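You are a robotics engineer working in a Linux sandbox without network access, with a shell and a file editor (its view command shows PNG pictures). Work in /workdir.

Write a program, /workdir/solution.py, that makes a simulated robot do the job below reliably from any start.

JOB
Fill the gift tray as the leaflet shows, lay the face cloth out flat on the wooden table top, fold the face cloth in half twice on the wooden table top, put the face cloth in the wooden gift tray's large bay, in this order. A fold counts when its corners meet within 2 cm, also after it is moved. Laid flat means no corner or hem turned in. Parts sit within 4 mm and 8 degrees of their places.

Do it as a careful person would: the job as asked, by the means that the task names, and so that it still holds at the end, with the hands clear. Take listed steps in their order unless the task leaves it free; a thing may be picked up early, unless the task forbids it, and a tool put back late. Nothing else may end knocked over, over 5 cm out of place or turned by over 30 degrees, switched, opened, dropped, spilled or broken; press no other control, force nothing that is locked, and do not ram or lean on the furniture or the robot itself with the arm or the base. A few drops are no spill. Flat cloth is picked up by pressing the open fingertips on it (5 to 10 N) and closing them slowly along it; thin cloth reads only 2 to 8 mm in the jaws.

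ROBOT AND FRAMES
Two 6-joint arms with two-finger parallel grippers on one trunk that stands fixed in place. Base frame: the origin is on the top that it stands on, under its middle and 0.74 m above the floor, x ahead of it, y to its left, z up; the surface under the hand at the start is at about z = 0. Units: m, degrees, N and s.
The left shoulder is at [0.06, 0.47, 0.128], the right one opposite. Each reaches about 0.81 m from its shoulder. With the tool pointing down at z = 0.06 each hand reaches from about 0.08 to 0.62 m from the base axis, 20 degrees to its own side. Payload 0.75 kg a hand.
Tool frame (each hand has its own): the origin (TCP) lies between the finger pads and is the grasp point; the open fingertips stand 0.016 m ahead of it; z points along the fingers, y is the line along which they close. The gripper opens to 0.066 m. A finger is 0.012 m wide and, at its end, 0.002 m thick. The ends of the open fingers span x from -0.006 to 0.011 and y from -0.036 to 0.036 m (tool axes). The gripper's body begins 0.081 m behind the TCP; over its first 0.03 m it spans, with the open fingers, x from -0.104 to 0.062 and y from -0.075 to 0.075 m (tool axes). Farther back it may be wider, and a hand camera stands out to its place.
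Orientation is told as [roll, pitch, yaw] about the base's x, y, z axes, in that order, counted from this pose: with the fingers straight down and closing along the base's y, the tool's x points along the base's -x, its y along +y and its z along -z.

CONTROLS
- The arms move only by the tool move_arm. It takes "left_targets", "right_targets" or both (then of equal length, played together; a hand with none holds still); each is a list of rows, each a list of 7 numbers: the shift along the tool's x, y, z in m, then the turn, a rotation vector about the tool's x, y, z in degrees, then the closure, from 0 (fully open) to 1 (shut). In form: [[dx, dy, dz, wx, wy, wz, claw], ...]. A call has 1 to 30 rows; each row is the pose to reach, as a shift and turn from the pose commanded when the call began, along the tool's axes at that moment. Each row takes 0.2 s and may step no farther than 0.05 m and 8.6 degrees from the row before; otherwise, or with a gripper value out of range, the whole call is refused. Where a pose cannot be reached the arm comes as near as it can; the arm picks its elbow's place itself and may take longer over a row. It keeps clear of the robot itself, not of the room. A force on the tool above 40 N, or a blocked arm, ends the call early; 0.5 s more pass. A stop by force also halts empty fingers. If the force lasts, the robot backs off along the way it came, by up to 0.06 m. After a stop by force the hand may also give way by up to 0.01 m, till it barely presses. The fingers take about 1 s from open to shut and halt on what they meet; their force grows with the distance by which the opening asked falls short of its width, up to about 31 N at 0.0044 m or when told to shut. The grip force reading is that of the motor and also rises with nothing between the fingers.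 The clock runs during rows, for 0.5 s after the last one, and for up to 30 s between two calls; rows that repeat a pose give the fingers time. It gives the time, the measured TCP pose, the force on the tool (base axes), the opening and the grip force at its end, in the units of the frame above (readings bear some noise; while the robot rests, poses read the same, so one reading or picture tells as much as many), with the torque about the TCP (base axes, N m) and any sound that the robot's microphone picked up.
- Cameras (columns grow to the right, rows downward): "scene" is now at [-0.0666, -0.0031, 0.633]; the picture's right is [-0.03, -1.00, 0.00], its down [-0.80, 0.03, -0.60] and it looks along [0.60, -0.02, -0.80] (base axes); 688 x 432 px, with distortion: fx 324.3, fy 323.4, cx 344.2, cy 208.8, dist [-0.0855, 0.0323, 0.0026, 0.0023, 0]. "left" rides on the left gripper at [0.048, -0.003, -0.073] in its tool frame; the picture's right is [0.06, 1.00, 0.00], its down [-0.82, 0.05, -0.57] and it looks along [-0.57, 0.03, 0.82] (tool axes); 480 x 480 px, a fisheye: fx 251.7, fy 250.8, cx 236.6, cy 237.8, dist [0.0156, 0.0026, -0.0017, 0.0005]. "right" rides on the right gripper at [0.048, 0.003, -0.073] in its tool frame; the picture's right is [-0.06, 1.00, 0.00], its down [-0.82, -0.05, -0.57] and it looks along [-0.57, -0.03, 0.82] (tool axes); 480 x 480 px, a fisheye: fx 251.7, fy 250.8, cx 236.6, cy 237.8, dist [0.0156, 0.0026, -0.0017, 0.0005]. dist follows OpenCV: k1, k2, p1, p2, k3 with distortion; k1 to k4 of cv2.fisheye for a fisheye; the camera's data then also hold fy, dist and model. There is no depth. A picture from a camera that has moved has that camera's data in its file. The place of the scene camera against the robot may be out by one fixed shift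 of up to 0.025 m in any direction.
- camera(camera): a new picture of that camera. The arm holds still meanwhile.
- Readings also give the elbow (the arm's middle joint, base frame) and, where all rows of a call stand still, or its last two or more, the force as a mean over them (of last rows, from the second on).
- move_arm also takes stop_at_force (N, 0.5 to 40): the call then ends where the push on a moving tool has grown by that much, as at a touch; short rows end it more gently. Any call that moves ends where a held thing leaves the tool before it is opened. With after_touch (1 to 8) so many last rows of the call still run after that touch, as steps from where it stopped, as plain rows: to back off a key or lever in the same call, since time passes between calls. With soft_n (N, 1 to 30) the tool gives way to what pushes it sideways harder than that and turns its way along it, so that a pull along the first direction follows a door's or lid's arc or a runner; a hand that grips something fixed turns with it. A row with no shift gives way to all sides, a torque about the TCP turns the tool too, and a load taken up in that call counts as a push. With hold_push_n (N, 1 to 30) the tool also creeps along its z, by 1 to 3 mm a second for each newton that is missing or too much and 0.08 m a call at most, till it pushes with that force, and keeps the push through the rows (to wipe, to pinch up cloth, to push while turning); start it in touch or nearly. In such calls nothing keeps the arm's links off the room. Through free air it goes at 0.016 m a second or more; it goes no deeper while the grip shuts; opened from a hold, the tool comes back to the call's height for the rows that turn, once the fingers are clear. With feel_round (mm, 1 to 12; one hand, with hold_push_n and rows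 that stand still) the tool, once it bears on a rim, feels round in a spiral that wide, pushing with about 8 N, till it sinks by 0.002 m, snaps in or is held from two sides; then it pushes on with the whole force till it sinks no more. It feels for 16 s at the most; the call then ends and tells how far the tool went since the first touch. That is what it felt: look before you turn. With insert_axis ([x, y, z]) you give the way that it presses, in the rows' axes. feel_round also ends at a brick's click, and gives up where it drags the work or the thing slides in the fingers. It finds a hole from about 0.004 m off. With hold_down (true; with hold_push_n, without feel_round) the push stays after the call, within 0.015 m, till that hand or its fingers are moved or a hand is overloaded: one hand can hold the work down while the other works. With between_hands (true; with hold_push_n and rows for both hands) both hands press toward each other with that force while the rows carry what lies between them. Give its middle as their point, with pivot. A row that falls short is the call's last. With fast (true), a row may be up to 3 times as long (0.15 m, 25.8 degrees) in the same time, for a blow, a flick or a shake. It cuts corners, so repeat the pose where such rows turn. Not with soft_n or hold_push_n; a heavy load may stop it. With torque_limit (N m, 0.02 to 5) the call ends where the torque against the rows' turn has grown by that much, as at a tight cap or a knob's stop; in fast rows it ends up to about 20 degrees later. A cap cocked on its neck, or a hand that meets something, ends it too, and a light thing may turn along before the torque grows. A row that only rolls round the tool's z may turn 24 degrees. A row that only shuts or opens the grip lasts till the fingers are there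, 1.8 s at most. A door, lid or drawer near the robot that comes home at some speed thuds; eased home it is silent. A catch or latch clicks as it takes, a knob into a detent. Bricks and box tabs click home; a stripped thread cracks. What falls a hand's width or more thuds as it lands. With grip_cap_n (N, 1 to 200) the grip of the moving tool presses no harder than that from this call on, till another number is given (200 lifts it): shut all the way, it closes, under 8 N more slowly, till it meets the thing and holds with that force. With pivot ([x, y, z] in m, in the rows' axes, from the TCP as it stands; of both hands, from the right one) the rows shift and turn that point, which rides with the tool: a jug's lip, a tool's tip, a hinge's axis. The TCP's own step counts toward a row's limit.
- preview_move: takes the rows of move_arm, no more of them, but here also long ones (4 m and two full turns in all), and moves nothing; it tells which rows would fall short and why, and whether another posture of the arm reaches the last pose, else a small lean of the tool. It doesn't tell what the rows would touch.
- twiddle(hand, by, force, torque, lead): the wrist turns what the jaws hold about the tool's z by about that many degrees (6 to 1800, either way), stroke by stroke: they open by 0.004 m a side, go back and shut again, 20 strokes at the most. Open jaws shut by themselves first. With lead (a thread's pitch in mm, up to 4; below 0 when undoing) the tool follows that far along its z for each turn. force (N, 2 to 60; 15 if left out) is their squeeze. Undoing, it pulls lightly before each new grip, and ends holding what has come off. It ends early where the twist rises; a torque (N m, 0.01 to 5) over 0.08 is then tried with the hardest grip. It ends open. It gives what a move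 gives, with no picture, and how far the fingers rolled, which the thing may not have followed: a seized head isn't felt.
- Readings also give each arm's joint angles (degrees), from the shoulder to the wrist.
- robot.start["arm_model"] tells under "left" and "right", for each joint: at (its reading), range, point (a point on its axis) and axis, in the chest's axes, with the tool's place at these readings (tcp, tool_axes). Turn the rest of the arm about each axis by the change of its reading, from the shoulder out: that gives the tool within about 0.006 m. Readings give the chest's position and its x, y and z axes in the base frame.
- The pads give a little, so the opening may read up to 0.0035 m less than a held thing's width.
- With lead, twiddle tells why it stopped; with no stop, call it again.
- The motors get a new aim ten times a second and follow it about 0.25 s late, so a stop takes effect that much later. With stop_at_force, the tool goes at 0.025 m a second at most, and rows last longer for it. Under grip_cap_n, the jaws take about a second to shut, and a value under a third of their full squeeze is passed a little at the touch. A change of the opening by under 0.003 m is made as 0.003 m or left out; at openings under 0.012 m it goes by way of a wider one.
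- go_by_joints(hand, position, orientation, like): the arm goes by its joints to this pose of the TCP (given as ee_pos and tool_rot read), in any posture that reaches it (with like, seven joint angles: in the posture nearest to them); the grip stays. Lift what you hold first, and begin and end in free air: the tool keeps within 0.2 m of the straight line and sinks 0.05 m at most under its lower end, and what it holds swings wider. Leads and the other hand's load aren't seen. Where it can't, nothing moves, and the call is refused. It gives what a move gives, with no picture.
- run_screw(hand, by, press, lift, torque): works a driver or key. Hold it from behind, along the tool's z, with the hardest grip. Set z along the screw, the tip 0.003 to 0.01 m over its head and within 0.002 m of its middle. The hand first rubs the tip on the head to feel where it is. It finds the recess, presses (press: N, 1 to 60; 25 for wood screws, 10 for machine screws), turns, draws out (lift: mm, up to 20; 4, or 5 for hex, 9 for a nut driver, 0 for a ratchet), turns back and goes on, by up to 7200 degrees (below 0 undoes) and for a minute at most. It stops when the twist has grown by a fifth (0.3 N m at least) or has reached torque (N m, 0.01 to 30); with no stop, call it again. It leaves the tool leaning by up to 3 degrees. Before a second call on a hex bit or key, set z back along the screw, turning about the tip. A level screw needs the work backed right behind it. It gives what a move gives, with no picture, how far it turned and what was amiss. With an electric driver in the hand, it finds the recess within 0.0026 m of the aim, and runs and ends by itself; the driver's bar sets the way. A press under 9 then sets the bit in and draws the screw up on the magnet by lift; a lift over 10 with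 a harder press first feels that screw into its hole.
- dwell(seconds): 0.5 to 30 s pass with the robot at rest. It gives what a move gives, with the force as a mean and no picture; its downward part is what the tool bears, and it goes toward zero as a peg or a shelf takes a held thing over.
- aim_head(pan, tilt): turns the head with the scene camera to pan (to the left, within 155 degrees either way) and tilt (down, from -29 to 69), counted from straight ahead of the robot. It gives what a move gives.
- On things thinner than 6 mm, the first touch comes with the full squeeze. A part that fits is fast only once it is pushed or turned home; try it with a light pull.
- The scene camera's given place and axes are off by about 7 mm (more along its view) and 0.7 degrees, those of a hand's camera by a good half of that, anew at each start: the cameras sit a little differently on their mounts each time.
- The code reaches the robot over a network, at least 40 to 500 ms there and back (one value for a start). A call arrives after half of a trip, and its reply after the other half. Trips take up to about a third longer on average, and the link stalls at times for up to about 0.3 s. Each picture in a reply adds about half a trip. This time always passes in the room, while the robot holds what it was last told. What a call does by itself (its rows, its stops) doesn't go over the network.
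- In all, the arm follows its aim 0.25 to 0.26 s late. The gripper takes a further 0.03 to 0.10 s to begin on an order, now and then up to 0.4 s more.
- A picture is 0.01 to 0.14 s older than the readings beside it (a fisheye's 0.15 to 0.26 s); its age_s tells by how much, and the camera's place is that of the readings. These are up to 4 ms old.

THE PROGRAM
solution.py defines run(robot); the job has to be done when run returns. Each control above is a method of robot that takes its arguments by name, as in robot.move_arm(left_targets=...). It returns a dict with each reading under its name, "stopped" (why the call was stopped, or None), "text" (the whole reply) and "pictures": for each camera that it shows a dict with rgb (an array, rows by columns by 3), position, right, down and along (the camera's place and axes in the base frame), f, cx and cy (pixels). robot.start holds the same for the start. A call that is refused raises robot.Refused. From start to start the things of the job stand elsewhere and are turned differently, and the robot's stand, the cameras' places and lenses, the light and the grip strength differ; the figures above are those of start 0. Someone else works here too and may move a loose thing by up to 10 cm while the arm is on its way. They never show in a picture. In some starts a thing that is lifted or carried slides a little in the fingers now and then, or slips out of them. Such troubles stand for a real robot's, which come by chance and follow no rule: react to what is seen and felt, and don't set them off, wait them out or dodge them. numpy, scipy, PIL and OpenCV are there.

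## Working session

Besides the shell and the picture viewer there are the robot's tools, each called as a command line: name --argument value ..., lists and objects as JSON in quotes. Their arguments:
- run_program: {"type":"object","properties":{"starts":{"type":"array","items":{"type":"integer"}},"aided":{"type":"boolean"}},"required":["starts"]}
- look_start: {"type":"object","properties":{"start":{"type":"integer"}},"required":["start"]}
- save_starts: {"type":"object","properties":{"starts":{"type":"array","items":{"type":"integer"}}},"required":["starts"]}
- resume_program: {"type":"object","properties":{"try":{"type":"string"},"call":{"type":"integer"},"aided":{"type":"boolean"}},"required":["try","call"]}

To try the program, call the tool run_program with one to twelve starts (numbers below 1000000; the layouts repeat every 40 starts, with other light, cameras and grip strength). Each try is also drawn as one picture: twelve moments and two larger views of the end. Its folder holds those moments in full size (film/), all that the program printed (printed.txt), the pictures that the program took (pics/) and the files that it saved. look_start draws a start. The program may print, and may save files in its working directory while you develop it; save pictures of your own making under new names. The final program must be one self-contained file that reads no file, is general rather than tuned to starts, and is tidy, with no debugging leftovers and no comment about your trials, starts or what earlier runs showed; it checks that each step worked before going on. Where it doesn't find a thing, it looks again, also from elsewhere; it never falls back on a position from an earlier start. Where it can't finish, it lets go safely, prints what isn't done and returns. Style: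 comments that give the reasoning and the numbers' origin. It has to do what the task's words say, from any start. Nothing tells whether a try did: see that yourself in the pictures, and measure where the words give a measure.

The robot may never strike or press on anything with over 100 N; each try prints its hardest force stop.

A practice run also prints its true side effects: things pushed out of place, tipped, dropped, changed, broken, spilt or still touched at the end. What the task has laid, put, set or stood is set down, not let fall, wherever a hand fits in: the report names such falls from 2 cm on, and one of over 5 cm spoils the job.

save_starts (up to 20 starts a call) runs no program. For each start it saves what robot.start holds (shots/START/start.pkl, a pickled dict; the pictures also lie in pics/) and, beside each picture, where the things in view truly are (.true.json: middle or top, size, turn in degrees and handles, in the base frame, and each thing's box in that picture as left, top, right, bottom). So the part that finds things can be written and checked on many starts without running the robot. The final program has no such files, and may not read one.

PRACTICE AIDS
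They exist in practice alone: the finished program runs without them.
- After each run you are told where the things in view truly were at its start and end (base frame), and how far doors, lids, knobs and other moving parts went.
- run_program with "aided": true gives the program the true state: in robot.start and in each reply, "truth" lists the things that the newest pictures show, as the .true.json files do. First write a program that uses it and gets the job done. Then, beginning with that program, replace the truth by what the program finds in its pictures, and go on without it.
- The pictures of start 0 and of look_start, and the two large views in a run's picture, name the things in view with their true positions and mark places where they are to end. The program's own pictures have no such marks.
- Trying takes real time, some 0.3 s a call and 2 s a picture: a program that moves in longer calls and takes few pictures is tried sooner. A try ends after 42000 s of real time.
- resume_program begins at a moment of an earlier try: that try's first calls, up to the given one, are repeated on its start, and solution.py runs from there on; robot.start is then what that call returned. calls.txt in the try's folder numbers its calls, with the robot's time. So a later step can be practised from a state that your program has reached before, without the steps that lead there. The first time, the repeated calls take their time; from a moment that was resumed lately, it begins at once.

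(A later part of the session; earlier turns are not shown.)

```bash
cd /workdir; cat src/f_parts.py src/g_outline.py
```

```text
from e_cal import *
# ----------------------------------------------------------------------------
# Filling the tray, in the leaflet's order: the dish into the oblong pocket, the
# soap onto the dish, the tin into the round pocket, all with their tops up.
# ----------------------------------------------------------------------------
LEAN = 15           # the hand leans back from the leaflet, which stands right behind the parts
GRIP_DEPTH = 0.012  # fingertips below a part's top: they stay clear of the rim that it goes into
GRIP_FORCE = 14     # some twenty times a part's weight, and gentle on the soap
CARRY_HEIGHT = 0.055    # of a part's foot: just over the tray's walls and the other parts


class Part:
    def __init__(self, name, model, width, height, areas, spot, seat, rim):
        self.name, self.model, self.width, self.height = name, model, width, height
        self.areas = areas                          # of its colour patch, m2
        self.spot, self.seat, self.rim = spot, seat, rim    # its place in the tray; heights of floor and rim there
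        self.round = model is TIN
        self.pose = None                            # where it was seen last


class Filler:
    def __init__(self, body, tray):
        self.body, self.arm, self.tray = body, body.left, tray
        self.dish, self.soap, self.tin = self.parts = [
            Part('soap dish', DISH, 0.0555, 0.032, (0.001, 0.014), OBLONG_POCKET, FLOOR, INSERT_TOP),
            Part('soap', SOAP, 0.043, 0.026, (0.0004, 0.008), OBLONG_POCKET, FLOOR + SLATS, FLOOR + 0.032),
            Part('tin', TIN, 0.046, 0.034, (0.0003, 0.003), ROUND_POCKET, FLOOR, INSERT_TOP)]

    # ---- seeing ----

    def others(self, part=None):
        return [(TRAY, self.tray)] + [(p.model, p.pose) for p in self.parts if p is not part and p.pose is not None]

    def track_tray(self, view, extra):
        """Brings the tray's pose up to date, as this very camera sees it."""
        rest = self.others()[1:] + extra
        T, share, count = fit_pose(view, TRAY, self.tray, rest, 0.003, 0.4, 1, (6, 4, 2, 2))
        log('   tray %.2f %d' % (share, count), mmdeg(offset(T, self.tray)))  #dbg
        if share < 0.4 or count < 40:
            return False
        for part in self.parts:
            if self.in_place(part):
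                part.pose = T @ np.linalg.inv(self.tray) @ part.pose
        self.tray = T
        return True

    def place_of(self, part, near):
        """The part's pose in its place, turned as little as may be from the pose `near`."""
        base = self.tray @ pose(at(part.spot, part.seat))
        if part is self.soap and self.in_place(self.dish):
            seen = np.linalg.inv(self.tray) @ self.dish.pose
            base = self.tray @ flat_pose(seen[:2, 3], part.seat, yaw_of(seen))
        spin = yaw_of(np.linalg.inv(base) @ near)
        return base @ pose(np.zeros(3), turn(UP * (spin if part.round else 180 * round(spin / 180))))

    def in_place(self, part):
        """Seated, with a margin to the 4 mm and 8 degrees that are allowed."""
        if part.pose is None:
            return False
        d = offset(part.pose, self.place_of(part, part.pose))
        return np.linalg.norm(d[:2]) < 0.0032 and abs(d[2]) < 0.0025 and np.linalg.norm(d[3:]) < 5

    def find(self, view, part, extra=()):
        T, share = search(view, part.model, part.areas, [0] if part.round else range(0, 180, 15),
                          self.others(part) + list(extra), z=0.006, tilt=6, rise=0.008)
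        log('find', part.name, '%.2f' % share, None if T is None else mm(T[:3, 3]))  #dbg
        return T if share > 0.45 and -0.015 < T[2, 3] < 0.055 else None

    def survey(self):
        """Looks for the tray and the parts that are not yet in it, with the head."""
        park(self.body, self.arm)
        view = self.body.look()
        _, share, _ = fit_pose(view, TRAY, self.tray, self.others()[1:], 0.001, 0.1, 0.3, (2,))
        if share < 0.5:
            found = find_tray(view)
            if found is not None:
                moved = levelled(found) @ np.linalg.inv(self.tray)
                for part in [p for p in self.parts if self.in_place(p)]:
                    part.pose = moved @ part.pose
                self.tray = levelled(found)
        for part in [p for p in self.parts if not self.in_place(p)]:
            part.pose = None
            part.pose = self.find(view, part)

    def follow(self, view, part, guess, reach):
        """Fits the part near where it should be.  None if it isn't there."""
        rest = self.others(part) + self.arm.fingers(view.tool)
        spin = 0.01 if part.round else 4
        best = fit_pose(view, part.model, guess, rest, 0.004, 4, spin)
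        if best[1] < 0.6:
            spins = [0] if part.round else [0, -12, 12]
            start = match(view, part.model, [guess @ pose(np.zeros(3), turn(UP * a)) for a in spins], rest, reach)[0]
            best = max(best, fit_pose(view, part.model, start, rest, 0.008, 8, 2 * spin, (14, 10, 6, 4, 2, 2)),
                       key=lambda result: result[1])
        log('   see', part.name, '%.2f %d' % best[1:], mmdeg(offset(best[0], guess)), 'tilt %.1f' % tilt_of(best[0])); keep(view, [(part.model, best[0])] + rest, part.name, (0, 1))  #dbg
        return best[0] if best[1] > 0.45 and best[2] > 20 else None

    # ---- picking ----

    def clearance(self, tool, opening, part):
        """Least gap between the fingers and the things around."""
        points = apply(tool, finger_model(opening, -0.025, 0.016).points)
        return min((apply(np.linalg.inv(T), points) @ s.normals.T - s.levels).max(1).min()
                   for model, T in self.others(part) for s in model.solids[:1])

    def choose_grip(self, part, opening):
        """The tool's pose in the part's frame: across its width, where the fingers have room."""
        outward = heading(part.pose[:3, 3] - self.arm.shoulder)
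        grips = []
        for spin in range(0, 360, 15) if part.round else (90, 270):
            for lean in (LEAN, 25, 5):
                grip = pose(UP * (part.height - GRIP_DEPTH), down(spin, lean, spin)) @ pose(-FINGERTIP)
                tool = part.pose @ grip
                if all(self.arm.reaches(pose(UP * z) @ tool) for z in (0, 0.08)):
                    awkward = (abs(wrap(heading(-tool[:2, 0]) - outward / 2)) + 4 * abs(lean - LEAN)
                               + 0.2 * np.linalg.norm(offset(tool, self.arm.aim)[3:]))
                    grips.append((min(self.clearance(tool, opening, part), 0.006) - 0.00004 * awkward, grip))
        if not grips:
            raise Trouble('the %s is out of reach' % part.name)
        return max(grips, key=lambda g: g[0])[1]

    def travel(self, T, height, **options):
        """Up to `height` (of the TCP), across, and down to T."""
        here = self.arm.aim
        return self.body.go(self.arm, pose(UP * max(0, height - here[2, 3])) @ here,
                            pose(UP * max(0, height - T[2, 3])) @ T, T, **options)

    def pick(self, part):
        """Takes the part.  Gives its pose in the tool frame, or None if it wasn't there to be taken."""
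        body, arm = self.body, self.arm
        opening = min(part.width + 0.012, FULL_OPENING)
        # Look from 6 cm above, then with the fingertips just over its top, till it lies between them.
        rise = 0.065
        for _ in range(6):
            if rise > 0.05:
                grip = self.choose_grip(part, opening)
                self.travel(pose(UP * rise) @ part.pose @ grip, 0.10, opening=opening)
            else:
                body.go(arm, pose(rise * part.pose[:3, 2]) @ part.pose @ grip)
                body.settle([arm])
            view = body.look(arm)
            before, part.pose = part.pose, self.follow(view, part, part.pose, 30)
            if part.pose is None:
                part.pose, rise = self.find(view, part, arm.fingers(view.tool)), 0.065
                if part.pose is None:
                    return None
                continue
            d = offset(part.pose @ grip, before @ grip)
            if rise < 0.05 and np.linalg.norm(d[:3]) < 0.003 and np.linalg.norm(d[3:]) < 5:
                break
            if np.linalg.norm(d[:3]) < 0.02:
                grip, rise = self.choose_grip(part, opening) if rise > 0.05 else grip, GRIP_DEPTH + 0.012
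        else:
            return None
        stopped = body.go(arm, part.pose @ grip, step=0.005, stop_at_force=8)
        if not stopped or np.linalg.norm(offset(arm.pose, part.pose @ grip)[:3]) < 0.004:
            body.grip([arm], 0, grip_cap_n=GRIP_FORCE)
            if self.holds(part):
                held, part.pose = np.linalg.inv(arm.pose) @ part.pose, None
                held[1, 3] -= apply(held, UP * (part.height - GRIP_DEPTH))[1]   # the jaws have centred it
                return held
        self.let_go(part)
        return None

    def holds(self, part):
        return abs(self.arm.width - part.width + 0.001) < 0.004     # the pads give, so it reads a little less

    def let_go(self, part):
        self.body.grip([self.arm], max(part.width + 0.011, self.arm.width))
        self.body.go(self.arm, pose(UP * 0.05) @ self.arm.pose, step=0.012)

    # ---- placing ----

    def see_held(self, part, held):
        """The held part and the tray in one picture, so that the camera's own errors drop out."""
        if not self.holds(part):
            return None
        view = self.body.look(self.arm)
        T = self.follow(view, part, view.tool @ held, 40)
        if T is not None:
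            held = np.linalg.inv(view.tool) @ T
        self.tray_seen = self.track_tray(view, [(part.model, view.tool @ held)] + self.arm.fingers(view.tool))
        return held

    def lower(self, seat):
        """Down to the touch.  The joints' friction scatters the hand by more than the clearance,
        so a part that the rim holds up is stirred about under a light push till it slips in."""
        body, arm = self.body, self.arm
        body.go(arm, seat, step=0.0025, stop_at_force=5, touching=True)
        for angle in (0, 90):
            if arm.pose[2, 3] > seat[2, 3] + 0.0045:
                aside = 0.0035 * at(toward(yaw_of(self.tray) + 90 + angle), 0)
                body.go(arm, *[pose(k * aside + 0.001 * UP) @ seat for k in (1, -1, 0)], step=0.002, touching=True)

    def put(self, part, held):
        """Sets the held part into its place and lets go."""
        body, arm = self.body, self.arm
        # It is turned so that the hand ends up facing ahead, as near as the part's symmetry allows.
        ahead = pose(np.zeros(3), down(0, LEAN)) @ held
        bias = np.zeros(3)

        def tool_at(z):
            return pose(bias + UP * (z - part.seat)) @ self.place_of(part, ahead) @ np.linalg.inv(held)

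        z = over = CARRY_HEIGHT + 0.01 * (part is not self.dish)
        hover = part.rim + 0.003
        self.travel(tool_at(over), tool_at(over)[2, 3], step=0.025)
        for _ in range(16):
            held = self.see_held(part, held)
            if held is None:
                return
            d = offset(arm.pose @ held, self.place_of(part, arm.pose @ held))
            log('put', part.name, mmdeg(d), mm(bias))  #dbg
            if z < hover:
                highest = apply(arm.pose @ held, part.model.solids[0].low)[:, 2].max() - self.tray[2, 3]
                if np.linalg.norm(d[:2]) < 0.005 and highest < part.rim - 0.002:
                    break
                # Caught on the rim, it tips toward the side where there is room.
                tipped = at((arm.pose @ held)[:2, 2] - self.tray[:2, 2], 0)
                bias = np.clip(bias + np.clip(tipped / 0.04, -1, 1) * 0.001, -0.003, 0.003)
            if z == hover and self.tray_seen and np.linalg.norm((d[:3] - bias)[:2]) < 0.0015 and np.linalg.norm(d[3:]) < 2:
                z = part.seat - 0.002       # aimed a little low, to make sure of the touch
                self.lower(tool_at(z))
            else:
                z = hover if self.tray_seen else over
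                body.go(arm, tool_at(z), step=0.012)
                body.settle([arm], 0.001, 5)
        else:
            body.go(arm, pose(-UP * 0.06) @ arm.aim, step=0.004, stop_at_force=5, touching=True)
        part.pose = arm.pose @ held
        self.let_go(part)
        view = body.look(arm)
        self.track_tray(view, arm.fingers(view.tool))
        part.pose = self.follow(view, part, part.pose, 30)

    def fill(self):
        self.survey()
        for part in self.parts:
            for _ in range(6):
                if part.pose is None:
                    self.survey()
                if self.in_place(part):
                    break
                held = None if part.pose is None else self.pick(part)
                if held is not None:
                    self.put(part, held)
                    log('RESULT', part.name, None if part.pose is None else mmdeg(offset(part.pose, self.place_of(part, part.pose))))  #dbg
            if not self.in_place(part):
                raise Trouble('the %s is not in its place' % part.name)
from f_parts import *
# ----------------------------------------------------------------------------
# Seeing the cloth: its outline on the table, its corners and edges.
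# ----------------------------------------------------------------------------
SIDE = 0.300        # of the square cloth
LAYER = 0.006       # height that each layer adds


def line_through(points):
    """Middle, direction (first point to last) and largest deviation of the best line."""
    middle = points.mean(0)
    direction = np.linalg.svd(points - middle, full_matrices=False)[2][0]
    direction = direction * np.sign(direction @ (points[-1] - points[0]) + 1e-12)
    return middle, direction, np.abs((points - middle) @ left_of(direction)).max()


def left_of(v):
    return vec(-v[1], v[0])


def crossing(first, second):
    (a, u, _), (b, v, _) = first, second
    return a + u * ((b - a) @ left_of(v)) / (u @ left_of(v) + 1e-12)


class Corner:
    """A convex corner.  Going round counter-clockwise, one edge comes in and one goes out."""

    def __init__(self, coming, going):
        self.xy = crossing(coming, going)
        self.edges = going[1], -coming[1]               # both pointing away from it
        self.inward = unit(going[1] - coming[1])
        self.angle = wrap(heading(self.edges[1]) - heading(self.edges[0]))
        self.rough = coming[2] + going[2]

    def inside(self, depth):
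        return self.xy + depth * self.inward


class Outline:
    """The cloth's footprint as one picture shows it, for cloth between the heights z0 and z1.

    Only the part within `reach` of `around`, along x and y, is traced.
    """
    STEP = 0.002

    def __init__(self, view, z0=0.0, z1=LAYER, around=(0.3, 0.0), reach=0.8):
        count, labels, stats, _ = cv2.connectedComponentsWithStats(
            cv2.morphologyEx(view.mask(is_purple), cv2.MORPH_OPEN, np.ones((3, 3))))
        if count < 2 or stats[1:, 4].max() < 300:
            raise Trouble('the face cloth is not in sight')
        patch = (labels == 1 + stats[1:, 4].argmax()).astype(np.uint8)
        # Blue over green is +0.28 on the cloth and -0.17 on wood, in sun or shade; the edge lies half way.
        green, blue = view.rgb[..., 1], view.rgb[..., 2]
        purple = np.where(cv2.dilate(patch, np.ones((5, 5))), (blue - green) / (blue + green + 20) - 0.05, -0.2)
        pixels = np.stack(np.meshgrid(*map(np.arange, patch.shape[::-1])), -1)
        dark = cv2.blur(view.rgb.max(-1), (5, 5)) < 62
        hidden = cv2.dilate(((dark & (patch == 0)) | ~view.shows(pixels, 2)).astype(np.uint8), np.ones((9, 9)))
        # The silhouette is the footprint smeared along the line of sight; what the views
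        # of it on the lowest and the highest level have in common is the footprint.
        spots = view.on_level(pixels[patch > 0][::7], z0)[:, :2]
        origin, end = np.clip([spots.min(0) - 0.02, spots.max(0) + 0.02], vec(*around) - reach, vec(*around) + reach)
        if min(end - origin) < 0.02:
            raise Trouble('the face cloth is not where it was')
        grid = origin + 0.001 * np.stack(np.meshgrid(*map(np.arange, (end - origin) / 0.001)), -1)
        levels = [view.project(np.dstack([grid, np.full(grid.shape[:2], z)])) for z in (z0, z1)]
        inside = np.min([view.sample(level, purple.astype(np.float32)) for level in levels], 0) > 0
        contours = cv2.findContours(inside.astype(np.uint8), cv2.RETR_EXTERNAL, cv2.CHAIN_APPROX_NONE)[0]
        if not contours:
            raise Trouble('the face cloth is not in sight')
        contour = max(contours, key=cv2.contourArea)
        self.area = cv2.contourArea(contour) * 1e-6
        ring = contour[::int(np.sign(cv2.contourArea(contour, True))) or 1, 0]
        ring = origin + 0.001 * np.mean([np.roll(ring, k, 0) for k in range(-2, 3)], 0)
        run = np.r_[0, np.cumsum(np.linalg.norm(np.diff(ring, axis=0), axis=1))]
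        self.points = np.column_stack([np.interp(np.arange(0, run[-1], self.STEP), run, c) for c in ring.T])
        seen = view.project(np.column_stack([self.points, np.full(len(self.points), (z0 + z1) / 2)]))
        # It isn't the cloth's own edge where a finger or a border cuts it off.
        self.clear = (view.sample(seen[None], hidden)[0] == 0) & (np.abs(self.points - around).max(1) < reach - 0.003)
        self.middle = self.points.mean(0)
        self.corners = self.find_corners()

    def stretch(self, start, near, far):
        """The line through the outline between two distances from point `start`; None if it is hidden."""
        ks = (start + np.arange(round(near / self.STEP), round(far / self.STEP) + 1)) % len(self.points)
        return line_through(self.points[ks[self.clear[ks]]]) if self.clear[ks].mean() > 0.6 else None

    def find_corners(self):
        """Corners of about a right angle, judged by the edges from 8 to 50 mm away."""
        before, after = (np.roll(self.points, k, 0) - self.points for k in (12, -12))
        bend = np.sum(unit(before) * unit(after), 1)
        corners = []
        for i in np.flatnonzero((bend > -0.5) & (bend >= np.max([np.roll(bend, k) for k in range(-12, 13)], 0))):
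            coming, going = self.stretch(i, -0.05, -0.008), self.stretch(i, 0.008, 0.05)
            if coming and going:
                corner = Corner(coming, going)
                if 60 < corner.angle < 115 and np.linalg.norm(corner.xy - self.points[i]) < 0.012:
                    corners.append(corner)
        return corners

    def rectangle(self, depth, width, within):
        """Its corners, counter-clockwise from the near left one, if it is a rectangle of about that size."""
        box = cv2.boxPoints(cv2.minAreaRect(self.points.astype(np.float32)))
        count = len(self.points)
        marks = sorted(np.linalg.norm(self.points - corner, axis=1).argmin() for corner in box)
        spans = [np.arange(a + 4, b - 3) % count for a, b in zip(marks, marks[1:] + [marks[0] + count])]
        if min(map(len, spans)) < 10:
            return None
        lines = [line_through(self.points[span]) for span in spans]
        corners = np.array([crossing(lines[i - 1], lines[i]) for i in range(4)])
        corners = np.roll(corners, -(corners @ (-1, 1)).argmax(), 0)
        sides = np.linalg.norm(np.roll(corners, -1, 0) - corners, axis=1)
        log('  rectangle', mm(sides), 'stray', mm([line[2] for line in lines]), mm(corners[0]), '%.0f' % heading(corners[0] - corners[1]))  #dbg
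        fits = np.abs(sides - (width, depth) * 2).max() < within and max(line[2] for line in lines) < within
        return corners if fits else None

    def corner_near(self, xy, within=0.03):
        near = [c for c in self.corners if np.linalg.norm(c.xy - xy) < within]
        return min(near, key=lambda c: np.linalg.norm(c.xy - xy), default=None)

    def deviation(self, a, b):
        """How far the outline strays at most from the straight edge between two points."""
        way = a + np.linspace(0.05, 0.95, 30)[:, None] * (b - a)
        return np.linalg.norm(way[:, None] - self.points, axis=2).min(1).max()

    def extent(self, origin, direction, within):
        """How far the outline reaches from `origin` along `direction`, in a strip of half-width `within`."""
        along, across = (self.points - origin) @ direction, (self.points - origin) @ left_of(direction)
        strip = (np.abs(across) < within) & (along > 0)
        if (strip & self.clear).sum() < within / self.STEP:
            raise Trouble("the face cloth's edge is hidden")
        return np.median(along[strip & self.clear])
```

```bash
cd /workdir; cat src/exp.py src/dbgtools.py build.py tmp/main_q.py tmp/main_cloth.py tmp/q.sh tmp/cl.sh; cat tmp/queue.txt
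```

```text
"""experiment helpers on top of prog"""
from prog import *
def resume(robot,path):
    """checkpoints are taken with both arms parked, so the commands stand"""
    return restore(robot,path)
def R(body,tag,arm=None):
    v=body.look(arm); keep(v,[],tag); rel(tag)
def slide(f,arm,a,b,yaw,h):
    f.hover({arm:(a,yaw)},0.04); f.press({arm:(a,yaw)},h,4)
    z=tips_of(arm.aim)[2]; f.body.go(arm,tips_at(b,z,down(yaw)),step=0.015,touching=True); f.body.lift([arm],0.05)
def square(f,over=0.007,back=0.075,times=1):
    body,arm=f.body,f.left; corner,d=f.bay_corner(); Rr=down(heading(d)); axes=np.array([turn(UP*a)[:2,:2]@d for a in (45,-45)])
    for _ in range(times):
        C=true_corners()[:,:2]; gaps=((C-corner)@axes.T).min(0); start=corner+gaps@axes+back*d; end=start-(gaps+over)@axes
        log('gaps',mm(gaps))
        body.go(arm,tips_at(start,0.06,Rr),opening=0.03); body.settle([arm],0.002,3)
        body.go(arm,*[tips_at(s,FLOOR+0.014,Rr) for s in (start,end)],step=0.005,touching=True)
        body.go(arm,pose(UP*0.045)@arm.pose,step=0.007); R(body,'squared',arm)
def straddle(robot,cp,depth=0.025,cap=14,final=0.0,zend=0.008,rel_=0.06,sq=2):
    body,f,c=resume(robot,cp); arm=f.left; inward=unit(c[2]-c[0]); yaw=heading(inward); R(body,'start')
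    C=true_corners()[:,:2]; xy=np.array([C[:,0].min(),C[:,1].max()]); start=xy+depth*inward
    f.hover({arm:(start,yaw)},FULL_OPENING); f.press({arm:(start,yaw)},0.002,4)
    if body.grip([arm],final,5,hold_push_n=4,grip_cap_n=cap): body.grip([arm],final,hold_push_n=4)
    log('pinched left w %.4f'%arm.width,STATE['reply']['left_finger_force']); body.lift([arm],0.012); R(body,'held',arm)
    corner,d=f.bay_corner(); end,R0,R1=corner+(depth+0.018)*d,down(yaw),down(heading(d))
    body.go(arm,tips_at(start+0.01*inward,0.06,R0),tips_at(start+0.05*inward,0.15,R0),tips_at((0.26,0.08),0.23,R0),tips_at((0.28,0.15),0.27,R0),tips_at(end+0.17*d,0.27,R1),step=0.03); R(body,'hang')
    body.go(arm,*[tips_at(end+a*d,z,R1) for a,z in ((0.17,0.20),(0.10,0.15),(0.03,0.06),(0,0.025),(0,zend))],step=0.016,touching=True); R(body,'laid',arm)
    body.grip([arm],rel_,4); body.go(arm,pose(UP*0.06)@arm.aim,step=0.008); R(body,'stowed',arm)
    square(f,times=sq); park(body,arm); R(body,'end')
def closed(robot,cp,depth=0.027,cap=14,lean=0,sq=2):
    body,f,c=resume(robot,cp); arm=f.left; R(body,'start'); m=c.mean(0); shift=vec(0.23,0.11)-m
    slide(f,arm,m+(-0.02,0.02),m+(-0.02,0.02)+shift,-45,0.022); c=f.overview(4).rectangle(0.147,0.15,0.03); R(body,'slid')
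    inward=unit(c[2]-c[0]); yaw=heading(inward); start=c[2]-depth*inward
    f.hover({arm:(start,yaw)},FULL_OPENING); f.press({arm:(start,yaw)},0.004,4); f.pinch([arm],4,cap); R(body,'held',arm)
    corner,d=f.bay_corner(); end,R0,R1=corner+(0.212-depth+0.015)*d,down(yaw),down(heading(d))
    body.go(arm,tips_at(start-0.01*inward,0.06,R0),tips_at(start-0.05*inward,0.15,R0),tips_at(start-0.1*inward,0.25,R0),tips_at(end-0.13*d,0.26,R1),step=0.03); R(body,'hang')
    body.go(arm,*[tips_at(end-a*d,z,R1) for a,z in ((0.14,0.20),(0.09,0.15))],step=0.016,touching=True); R(body,'touch')
    body.go(arm,*[tips_at(end-a*d,z,R1) for a,z in ((0.02,0.06),(0,0.025),(0,0.012))],step=0.016,touching=True); R(body,'laid',arm)
    body.grip([arm],0.06,4); body.go(arm,pose(UP*0.06)@arm.aim,step=0.008); R(body,'stowed',arm)
    square(f,times=sq); park(body,arm); R(body,'end')
def shift(tag,before):
    C=true_corners(); now=(C-C[3])[:3]; D=max(np.linalg.norm(a[:2]-b[:2]) for a in C for b in C)
    log('SHIFT',tag,((now-before)[:,:2]*1000).round().astype(int).tolist(),'z',(now[:,2]*1000).round().astype(int).tolist(),'max %.0f'%(D*1000),'top',truth('face cloth')['top_z']); return now
def edge_carry(robot,cp,way=0,gap=0.006,opening=0.066,cap=14,push=7,times=2,where=0.5,high=0.21,zend=0.004):
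    """grip the middle of the closed edge that lies toward heading `way`"""
    body,f,c=resume(robot,cp); arm=f.right if way==-90 else f.left; R(body,'start'); C=true_corners(); now=(C-C[3])[:3]
    for k in range(times):
        o=f.overview(4); box=cv2.boxPoints(cv2.minAreaRect(o.points.astype(np.float32))).astype(float); m=box.mean(0)
        a,b=sorted(box,key=lambda p:-p@toward(way))[:2]; out=unit((a+b)/2-m); side=left_of(out); mid=m+(where-0.5)*0.15*side
        edge=mid+o.extent(mid,out,0.015)*out; yaw=heading(out)+90; start=edge+(gap-opening/2)*out; Rr=down(yaw)
        f.hover({arm:(start,yaw)},opening); edge=mid+f.close_up(arm,edge,4).extent(mid,out,0.04)*out; start=edge+(gap-opening/2)*out
        f.press({arm:(start,yaw)},0.008,push); f.pinch([arm],push,cap); R(body,'held',arm)
        body.go(arm,*[tips_at(start-d*out,z,Rr) for d,z in ((0.01,0.05),(0.05,0.12),(0.09,high))],step=0.025); R(body,'hang')
        body.go(arm,*[tips_at(start-d*out,z,Rr) for d,z in ((0.11,0.145),(0.08,0.11),(0.02,0.05),(0,0.02),(0,zend))],step=0.014,touching=True); R(body,'laid',arm)
        body.grip([arm],opening,5); body.go(arm,pose(UP*0.06)@arm.aim,step=0.012); R(body,'free',arm); now=shift('carry',now)
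def vblock(robot,cp,depth=0.028,cap=14,final=0.0,wide=0.05,pushes=(0.012,0.024,0.036),times=2,high=0.21,zend=0.003):
    body,f,c=resume(robot,cp); arm=f.left; R(body,'start'); C=true_corners(); now=(C-C[3])[:3]; inward=unit(c[2]-c[0]); yaw=heading(inward); R0=down(yaw)
    for k in range(times):
        C=true_corners()[:,:2]; start=C.mean(0)+depth*inward
        f.hover({arm:(start,yaw)},FULL_OPENING); f.press({arm:(start,yaw)},0.002,4)
        if body.grip([arm],final,5,hold_push_n=4,grip_cap_n=cap): body.grip([arm],final,hold_push_n=4)
        log('pinched left w %.4f'%arm.width,STATE['reply']['left_finger_force']); body.lift([arm],0.012); R(body,'held',arm)
        end=start-0.015*inward
        body.go(arm,tips_at(start+0.01*inward,0.06,R0),tips_at(start+0.03*inward,high,R0),step=0.03); R(body,'hang')
        body.go(arm,*[tips_at(end+a*inward,z,R0) for a,z in ((0.05,0.15),(0.02,0.06),(0,0.025),(0,zend))],step=0.016,touching=True)
        body.grip([arm],wide,4); R(body,'open',arm)
        for p in pushes: body.go(arm,tips_at(end+p*inward,zend,R0),step=0.004,touching=True); R(body,'push',arm)
        body.go(arm,tips_at(end+(p-0.02)*inward,0.01,R0),tips_at(end+(p-0.03)*inward,0.06,R0),step=0.01); R(body,'free',arm); now=shift('carry',now)
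def rolled(robot,cp,way=0,roll=12,gap=0.006,opening=0.066,cap=14,push=7,times=2,where=0.5,high=0.21,zend=0.004,drag=0.03):
    body,f,c=resume(robot,cp); arm=f.right if way==-90 else f.left; R(body,'start'); C=true_corners(); now=(C-C[3])[:3]
    for k in range(times):
        o=f.overview(4); box=cv2.boxPoints(cv2.minAreaRect(o.points.astype(np.float32))).astype(float); m=box.mean(0)
        a,b=sorted(box,key=lambda p:-p@toward(way))[:2]; out=unit((a+b)/2-m); side=left_of(out); mid=m+(where-0.5)*0.15*side
        edge=mid+o.extent(mid,out,0.015)*out; yaw=heading(out)+90; Rr=down(yaw,roll,heading(-out)); inset=gap-opening/2*np.cos(np.radians(roll)); zz=opening/2*np.sin(np.radians(roll))
        f.hover({arm:(edge+inset*out,yaw)},opening); start=mid+f.close_up(arm,edge,4).extent(mid,out,0.04)*out+inset*out
        body.go(arm,tips_at(start,0.06,Rr),tips_at(start,zz+0.016,Rr)); body.settle([arm],0.002,3); body.go(arm,tips_at(start,zz-0.001,Rr),step=0.006,touching=True)
        body.grip([arm],None,5,hold_push_n=push); log('landed',mm(tips_of(arm.pose)-at(start,zz)),STATE['reply'][arm.side+'_force']); R(body,'down',arm)
        f.pinch([arm],push,cap); R(body,'held',arm)
        body.go(arm,*[tips_at(start-d*out,z,Rr) for d,z in ((0.01,0.05),(0.05,0.12),(0.09,high))],step=0.025); R(body,'hang')
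        body.go(arm,*[tips_at(start-d*out,z,Rr) for d,z in ((0.11+drag,0.16),(0.07+drag/2,0.11),(0.025,0.05),(0.005,0.02),(0,zend+zz))],step=0.014,touching=True); R(body,'laid',arm)
        body.grip([arm],opening,5); body.go(arm,pose(UP*0.06)@arm.aim,step=0.012); R(body,'free',arm); now=shift('carry',now)
def closed2(robot,cp,depth=0.022,cap=14,times=2,drag=0.03,tilt=0,high=0.24):
    body,f,c=resume(robot,cp); arm=f.right; R(body,'start'); C=true_corners(); now=(C-C[3])[:3]
    for k in range(times):
        o=f.overview(4); box=cv2.boxPoints(cv2.minAreaRect(o.points.astype(np.float32))).astype(float); m=box.mean(0); p=max(box,key=lambda p:p@(1,-1))
        out=unit(p-m); yaw=heading(out); R0=down(yaw); f.hover({arm:(p-depth*out,yaw)},FULL_OPENING); o=f.close_up(arm,p,4); u,v=(toward(yaw+a) for a in (45,-45)); q=p-0.045*out
        p=q+o.extent(q,u,0.012)*u+o.extent(q,v,0.012)*v; start=p-depth*out
        f.press({arm:(start,yaw)},0.002,4); R(body,'down',arm); f.pinch([arm],4,cap); R(body,'held',arm); R1=down(yaw,tilt,yaw+180)
        body.go(arm,tips_at(start-0.01*out,0.06,R0),tips_at(start-0.05*out,0.15,R1),tips_at(start-0.08*out,high,R1),step=0.03); R(body,'hang')
        body.go(arm,*[tips_at(start-a*out,z,r) for a,z,r in ((0.09+drag,0.17,R1),(0.065+drag/2,0.12,R1),(0.03,0.06,R0),(0.005,0.025,R0),(0,0.004,R0))],step=0.016,touching=True); R(body,'laid',arm)
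        body.grip([arm],0.066,4); body.go(arm,pose(UP*0.06)@arm.aim,step=0.008); R(body,'free',arm); now=shift('carry',now)
def closed3(robot,cp,depth=0.018,cap=14,drags=(0.03,0.03,0.03),tilt=0,high=0.24,bow=0.0):
    body,f,c=resume(robot,cp); arm=f.left; m=c.mean(0); slide(f,arm,m,vec(0.23,0.12),-45,0.022); R(body,'start'); C=true_corners(); now=(C-C[3])[:3]
    for drag in drags:
        o=f.overview(4); box=cv2.boxPoints(cv2.minAreaRect(o.points.astype(np.float32))).astype(float); m=box.mean(0); p=max(box,key=lambda p:p@(1,-1))
        out=unit(p-m); yaw=heading(out); R0=down(yaw); f.hover({arm:(p-depth*out,yaw)},FULL_OPENING); o=f.close_up(arm,p,4); u,v=(toward(yaw+a) for a in (45,-45)); q=p-0.045*out
        p=q+o.extent(q,u,0.012)*u+o.extent(q,v,0.012)*v; start=p-depth*out
        f.press({arm:(start,yaw)},0.002,4); f.pinch([arm],4,cap); R1=down(yaw,tilt,yaw+180); end=vec(0.29,0.06)
        body.go(arm,tips_at(start-0.01*out,0.06,R0),tips_at(start-0.06*out,0.14,R1),tips_at(start-0.11*out,high,R1),step=0.03); R(body,'hang')
        body.go(arm,*[tips_at(end-a*out,z,r) for a,z,r in ((0.135+drag,0.19,R1),(0.125+drag,0.16,R1),(0.07+drag*0.7+bow,0.125,R1),(0.022+drag*0.4+bow,0.065,R0),(0.003+drag*0.2,0.025,R0),(0,0.004,R0))],step=0.018,touching=True); R(body,'laid')
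        log('span %.0f'%(1000*np.linalg.norm(true_corners()[3,:2]-end)),'was %.0f'%(1000*np.linalg.norm(C[3,:2]-start)))
        body.grip([arm],0.066,4); body.go(arm,pose(UP*0.06)@arm.aim,step=0.012); R(body,'free',arm); now=shift('drag %g'%drag,now); C=true_corners()
def rolled2(robot,cp,way=0,roll=14,gap=0.006,opening=0.066,cap=14,push=7,times=2,where=0.5,high=0.2,zend=0.004,drag=0.04):
    body,f,c=resume(robot,cp); arm=f.left; home=vec(0.25,0.14); slide(f,arm,c.mean(0),home,-45,0.022); R(body,'start'); C=true_corners(); now=(C-C[3])[:3]; end=None
    for k in range(times):
        o=f.overview(4); box=cv2.boxPoints(cv2.minAreaRect(o.points.astype(np.float32))).astype(float); m=box.mean(0)
        a,b=sorted(box,key=lambda p:-p@toward(way))[:2]; out=unit((a+b)/2-m); side=left_of(out); mid=m+(where-0.5)*0.15*side
        edge=mid+o.extent(mid,out,0.015)*out; yaw=wrap(heading(out)+90,180) if way==90 else -90; Rr=down(yaw,roll,heading(-out)); inset=gap-opening/2*np.cos(np.radians(roll)); zz=opening/2*np.sin(np.radians(roll))
        f.hover({arm:(edge+inset*out,yaw)},opening); start=mid+f.close_up(arm,edge,4).extent(mid,out,0.04)*out+inset*out; end=start if end is None else end
        body.go(arm,tips_at(start,0.06,Rr),tips_at(start,zz+0.016,Rr)); body.settle([arm],0.002,3); body.go(arm,tips_at(start,zz-0.001,Rr),step=0.006,touching=True)
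        body.grip([arm],None,5,hold_push_n=push); log('landed',mm(tips_of(arm.pose)-at(start,zz)),STATE['reply'][arm.side+'_force'])
        f.pinch([arm],push,cap); R(body,'held',arm)
        body.go(arm,*[tips_at(start-d*out,z,Rr) for d,z in ((0.01,0.05),(0.06,0.11),(0.11,high))],step=0.025); R(body,'hang')
        body.go(arm,*[tips_at(end-d*out,z,Rr) for d,z in ((0.11+drag,0.15),(0.10+drag,0.115),(0.05+drag*0.7,0.085),(0.015+drag*0.4,0.045),(drag*0.2,0.02),(0,zend+zz))],step=0.016,touching=True); R(body,'laid',arm)
        body.grip([arm],opening,5); body.go(arm,pose(UP*0.06)@arm.aim,step=0.012); R(body,'free',arm); now=shift('carry',now)
"""Development only: logging and overlays."""
import time, pickle
_f=None; _t0=time.time(); KEPT=[]; STATE={'calls':0,'time':0,'truth':{}}
def log(*a):
    global _f
    if _f is None: _f=open('log.txt','w')
    print('%3d %5.1f'%(STATE['calls'],STATE['time']),*a,file=_f,flush=True)
def mm(v): return '['+' '.join('%.1f'%(1000*x) for x in v)+']'
def mmdeg(d): return mm(d[:3])+'('+' '.join('%.1f'%x for x in d[3:])+')'
def keep(view,scene,tag,fitted=(0,),marks=()):
    im=np.clip(view.rgb,0,255).astype(np.uint8)[:,:,::-1].copy(); k=2
    im=cv2.resize(im,None,fx=k,fy=k,interpolation=cv2.INTER_CUBIC)
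    pt=lambda a:tuple(int(round(((q+.5)*k-.5)*16)) for q in a)
    for w in (fitted if scene else ()):
        P,n,f,wt=find_edges(view,[scene[w]]+scene[:w]+scene[w+1:],2); u=view.project(apply(scene[w][1],P))
        for a,b in zip(u,f):
            g=np.linalg.norm(a-b); cv2.circle(im,pt(a),20,(0,0,255) if np.isnan(g) else (0,255,0) if g<1 else (0,255,255),-1,cv2.LINE_AA,4)
    for i,P in enumerate(marks):
        for a in view.project(np.atleast_2d(P)): cv2.circle(im,pt(a),36,[(0,255,0),(0,0,255),(255,255,0),(0,255,255)][i%4],-1,cv2.LINE_AA,4)
    if view.fisheye: im=cv2.rotate(im,cv2.ROTATE_180)
    KEPT.append(tag); cv2.imwrite('k%03d_%s.jpg'%(STATE['calls'],tag.replace(' ','')),im,[1,88])
class Spy:
    def __init__(s,robot):
        s._r=robot; s.start=robot.start; s.Refused=robot.Refused; s._see(robot.start)
        s._f=None if isinstance(robot,Replay) else open('rec.pkl','wb'); s._rec('start',{},robot.start)
    def _rec(s,n,k,r):
        if s._f: pickle.dump((n,k,dict(r)),s._f); s._f.flush()
    def _see(s,r):
        STATE['time']=r.get('time',STATE['time']); STATE['reply']=r
        for t in r.get('truth') or []: STATE['truth'][t['name']]=t
    def __getattr__(s,n):
        f=getattr(s._r,n)
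        def g(**k):
            r=f(**k); STATE['calls']+=1; s._see(r); s._rec(n,k,r); return r
        return g
def checkpoint(name,*objs):
    body=objs[0]; r=body.robot; body.robot=None; pickle.dump((STATE['calls'],objs),open('cp_%s.pkl'%name,'wb')); body.robot=r; log('CHECKPOINT',name)
def restore(robot,path):
    n,objs=pickle.load(open('/workdir/runs/'+path,'rb')); objs[0].robot=Spy(robot); STATE['calls']=n; return objs
def truth(name):
    return STATE['truth'].get(name)
def records(run):
    import glob
    f=open(sorted(glob.glob('/workdir/runs/%s*/rec.pkl'%run))[-1],'rb'); out=[]
    while True:
        try: out.append(pickle.load(f))
        except EOFError: return out
class Replay:
    Refused=KeyError
    def __init__(s,run,skip=0): s.r=records(run); s.i=skip; s.start=s.r[skip][2]
    def __getattr__(s,n):
        def g(**k):
            s.i+=1; m,_,r=s.r[s.i]; assert m==n,(s.i,m,n); return r
        return g
def keep_outline(view,o,tag,z=0.003,marks=()):
    """the picture rectified to the table, seen from above (x up, y left)"""
    m=o.middle; n=260; k=0.001
    g=np.stack(np.meshgrid(np.arange(-n,n),np.arange(-n,n)),-1); P=np.dstack([m[0]-g[...,1]*k,m[1]-g[...,0]*k,np.full(g.shape[:2],z)])
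    im=np.clip(view.sample(view.project(P)),0,255).astype(np.uint8)[:,:,::-1].copy()
    pt=lambda p:(int(round(n-(p[1]-m[1])/k)),int(round(n-(p[0]-m[0])/k)))
    for p,c in zip(o.points[::2],o.clear[::2]): cv2.circle(im,pt(p),0,(0,255,0) if c else (0,0,255),-1)
    for c in o.corners: cv2.line(im,pt(c.xy),pt(c.inside(.02)),(0,255,255),1); cv2.putText(im,'%.0f/%.1f'%(c.angle,c.rough*1000),pt(c.inside(.03)),0,.4,(255,255,255),1)
    for i,p in enumerate(marks): cv2.circle(im,pt(p),2,[(0,255,0),(0,0,255),(255,255,0),(0,255,255)][i%4],-1)
    cv2.imwrite('k%03d_%s.jpg'%(STATE['calls'],tag.replace(' ','')),im,[1,90])
def true_corners():
    t=truth('face cloth'); return None if t is None else np.array(t['own_corners'])
def note_cloth(tag,view,o):
    C=true_corners(); keep_outline(view,o,tag,marks=[] if C is None else C)
    if C is not None:
        near=[(int(np.linalg.norm(C[:,:2]-c.xy,axis=1).argmin()),c) for c in o.corners]
        log('  see',tag,'area %.4f'%o.area,' '.join('c%d%s'%(i,mm(c.xy-C[i,:2])) for i,c in near),'| true',(C*1000).round().astype(int).tolist(),truth('face cloth').get('lies_open'))
def note_head(body,tag):
    v=body.look()
    try: note_cloth(tag,v,Outline(v))
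    except Trouble: pass
def rel(tag):
    C=true_corners(); D=max(np.linalg.norm(a[:2]-b[:2]) for a in C for b in C); t=truth('face cloth')
    log('REL',tag,((C-C[3])*1000).round().astype(int)[:3].tolist(),mm(C[3]),'max %.0f'%(D*1000),'top',t['top_z'],t.get('lies_open'))
def variant():
    import os
    return int(os.getcwd().split('start')[-1].split('/')[0]) if 'start' in os.getcwd() else 0
"""python3 build.py dev [main.py] | final : joins src/[a-z]_*.py into solution.py"""
import sys,glob,re
mode=sys.argv[1]; out=[]
files=sorted(glob.glob('/workdir/src/[a-z]_*.py'))
for f in files:
    lines=[l for l in open(f).read().split('\n') if not re.match(r'from [a-z]_\w+ import \*',l)]
    if mode=='final': lines=[l for l in lines if not l.rstrip().endswith('#dbg')]
    out.append('\n'.join(lines).strip('\n'))
if mode=='dev':
    out.append(open('/workdir/src/dbgtools.py').read())
    open('/workdir/src/prog.py','w').write('\n\n\n'.join(out)+'\n')
    main=open(sys.argv[2]).read() if len(sys.argv)>2 else 'import prog\ndef run(robot):\n    prog.run(Spy(robot))\n'
    open('/workdir/solution.py','w').write("import sys; sys.path.insert(0,'/workdir/src'); sys.dont_write_bytecode=True\nfrom prog import *\n"+main)
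else: open('/workdir/solution.py','w').write('\n\n\n'.join(out)+'\n')
def run(robot):
    import importlib, exp
    L=open('/workdir/tmp/queue.txt').read().strip().split('\n'); open('/workdir/tmp/queue.txt','w').write('\n'.join(L[1:])+'\n')
    log('EXP',L[0])
    try: eval(L[0],vars(exp),{'robot':robot})
    except (Trouble,robot.Refused) as t: log('GAVE UP',t)
def run(robot):
    body=Body(Spy(robot)); tray=calibrate(body); checkpoint('cal',body,tray)
    f=Folder(body,Filler(body,tray))
    try:
        f.fold_and_stow(); f.overview(5); rel('end')
    except (Trouble,robot.Refused) as t:
        log('GAVE UP',t); body.look()
# q.sh from to : REL lines of experiment runs
for n in $(seq -f %03g $1 ${2:-$1}); do for d in /workdir/runs/${n}_*; do echo == $n; grep -E "${3:-EXP|REL|SHIFT|GAVE|landed|pinched [lr]|gaps}" $d/log.txt | cut -c11-125 | sed 's/REL //; s/\], \[/|/g; s/, /,/g'; done; done
# cl.sh run [pattern] : cloth summary
for d in /workdir/runs/$1_start*; do echo == $d; grep -E "${2:-flatten|REL|TROUBLE|GAVE|rectangle}" $d/log.txt | cut -c1-${3:-150}; done
```

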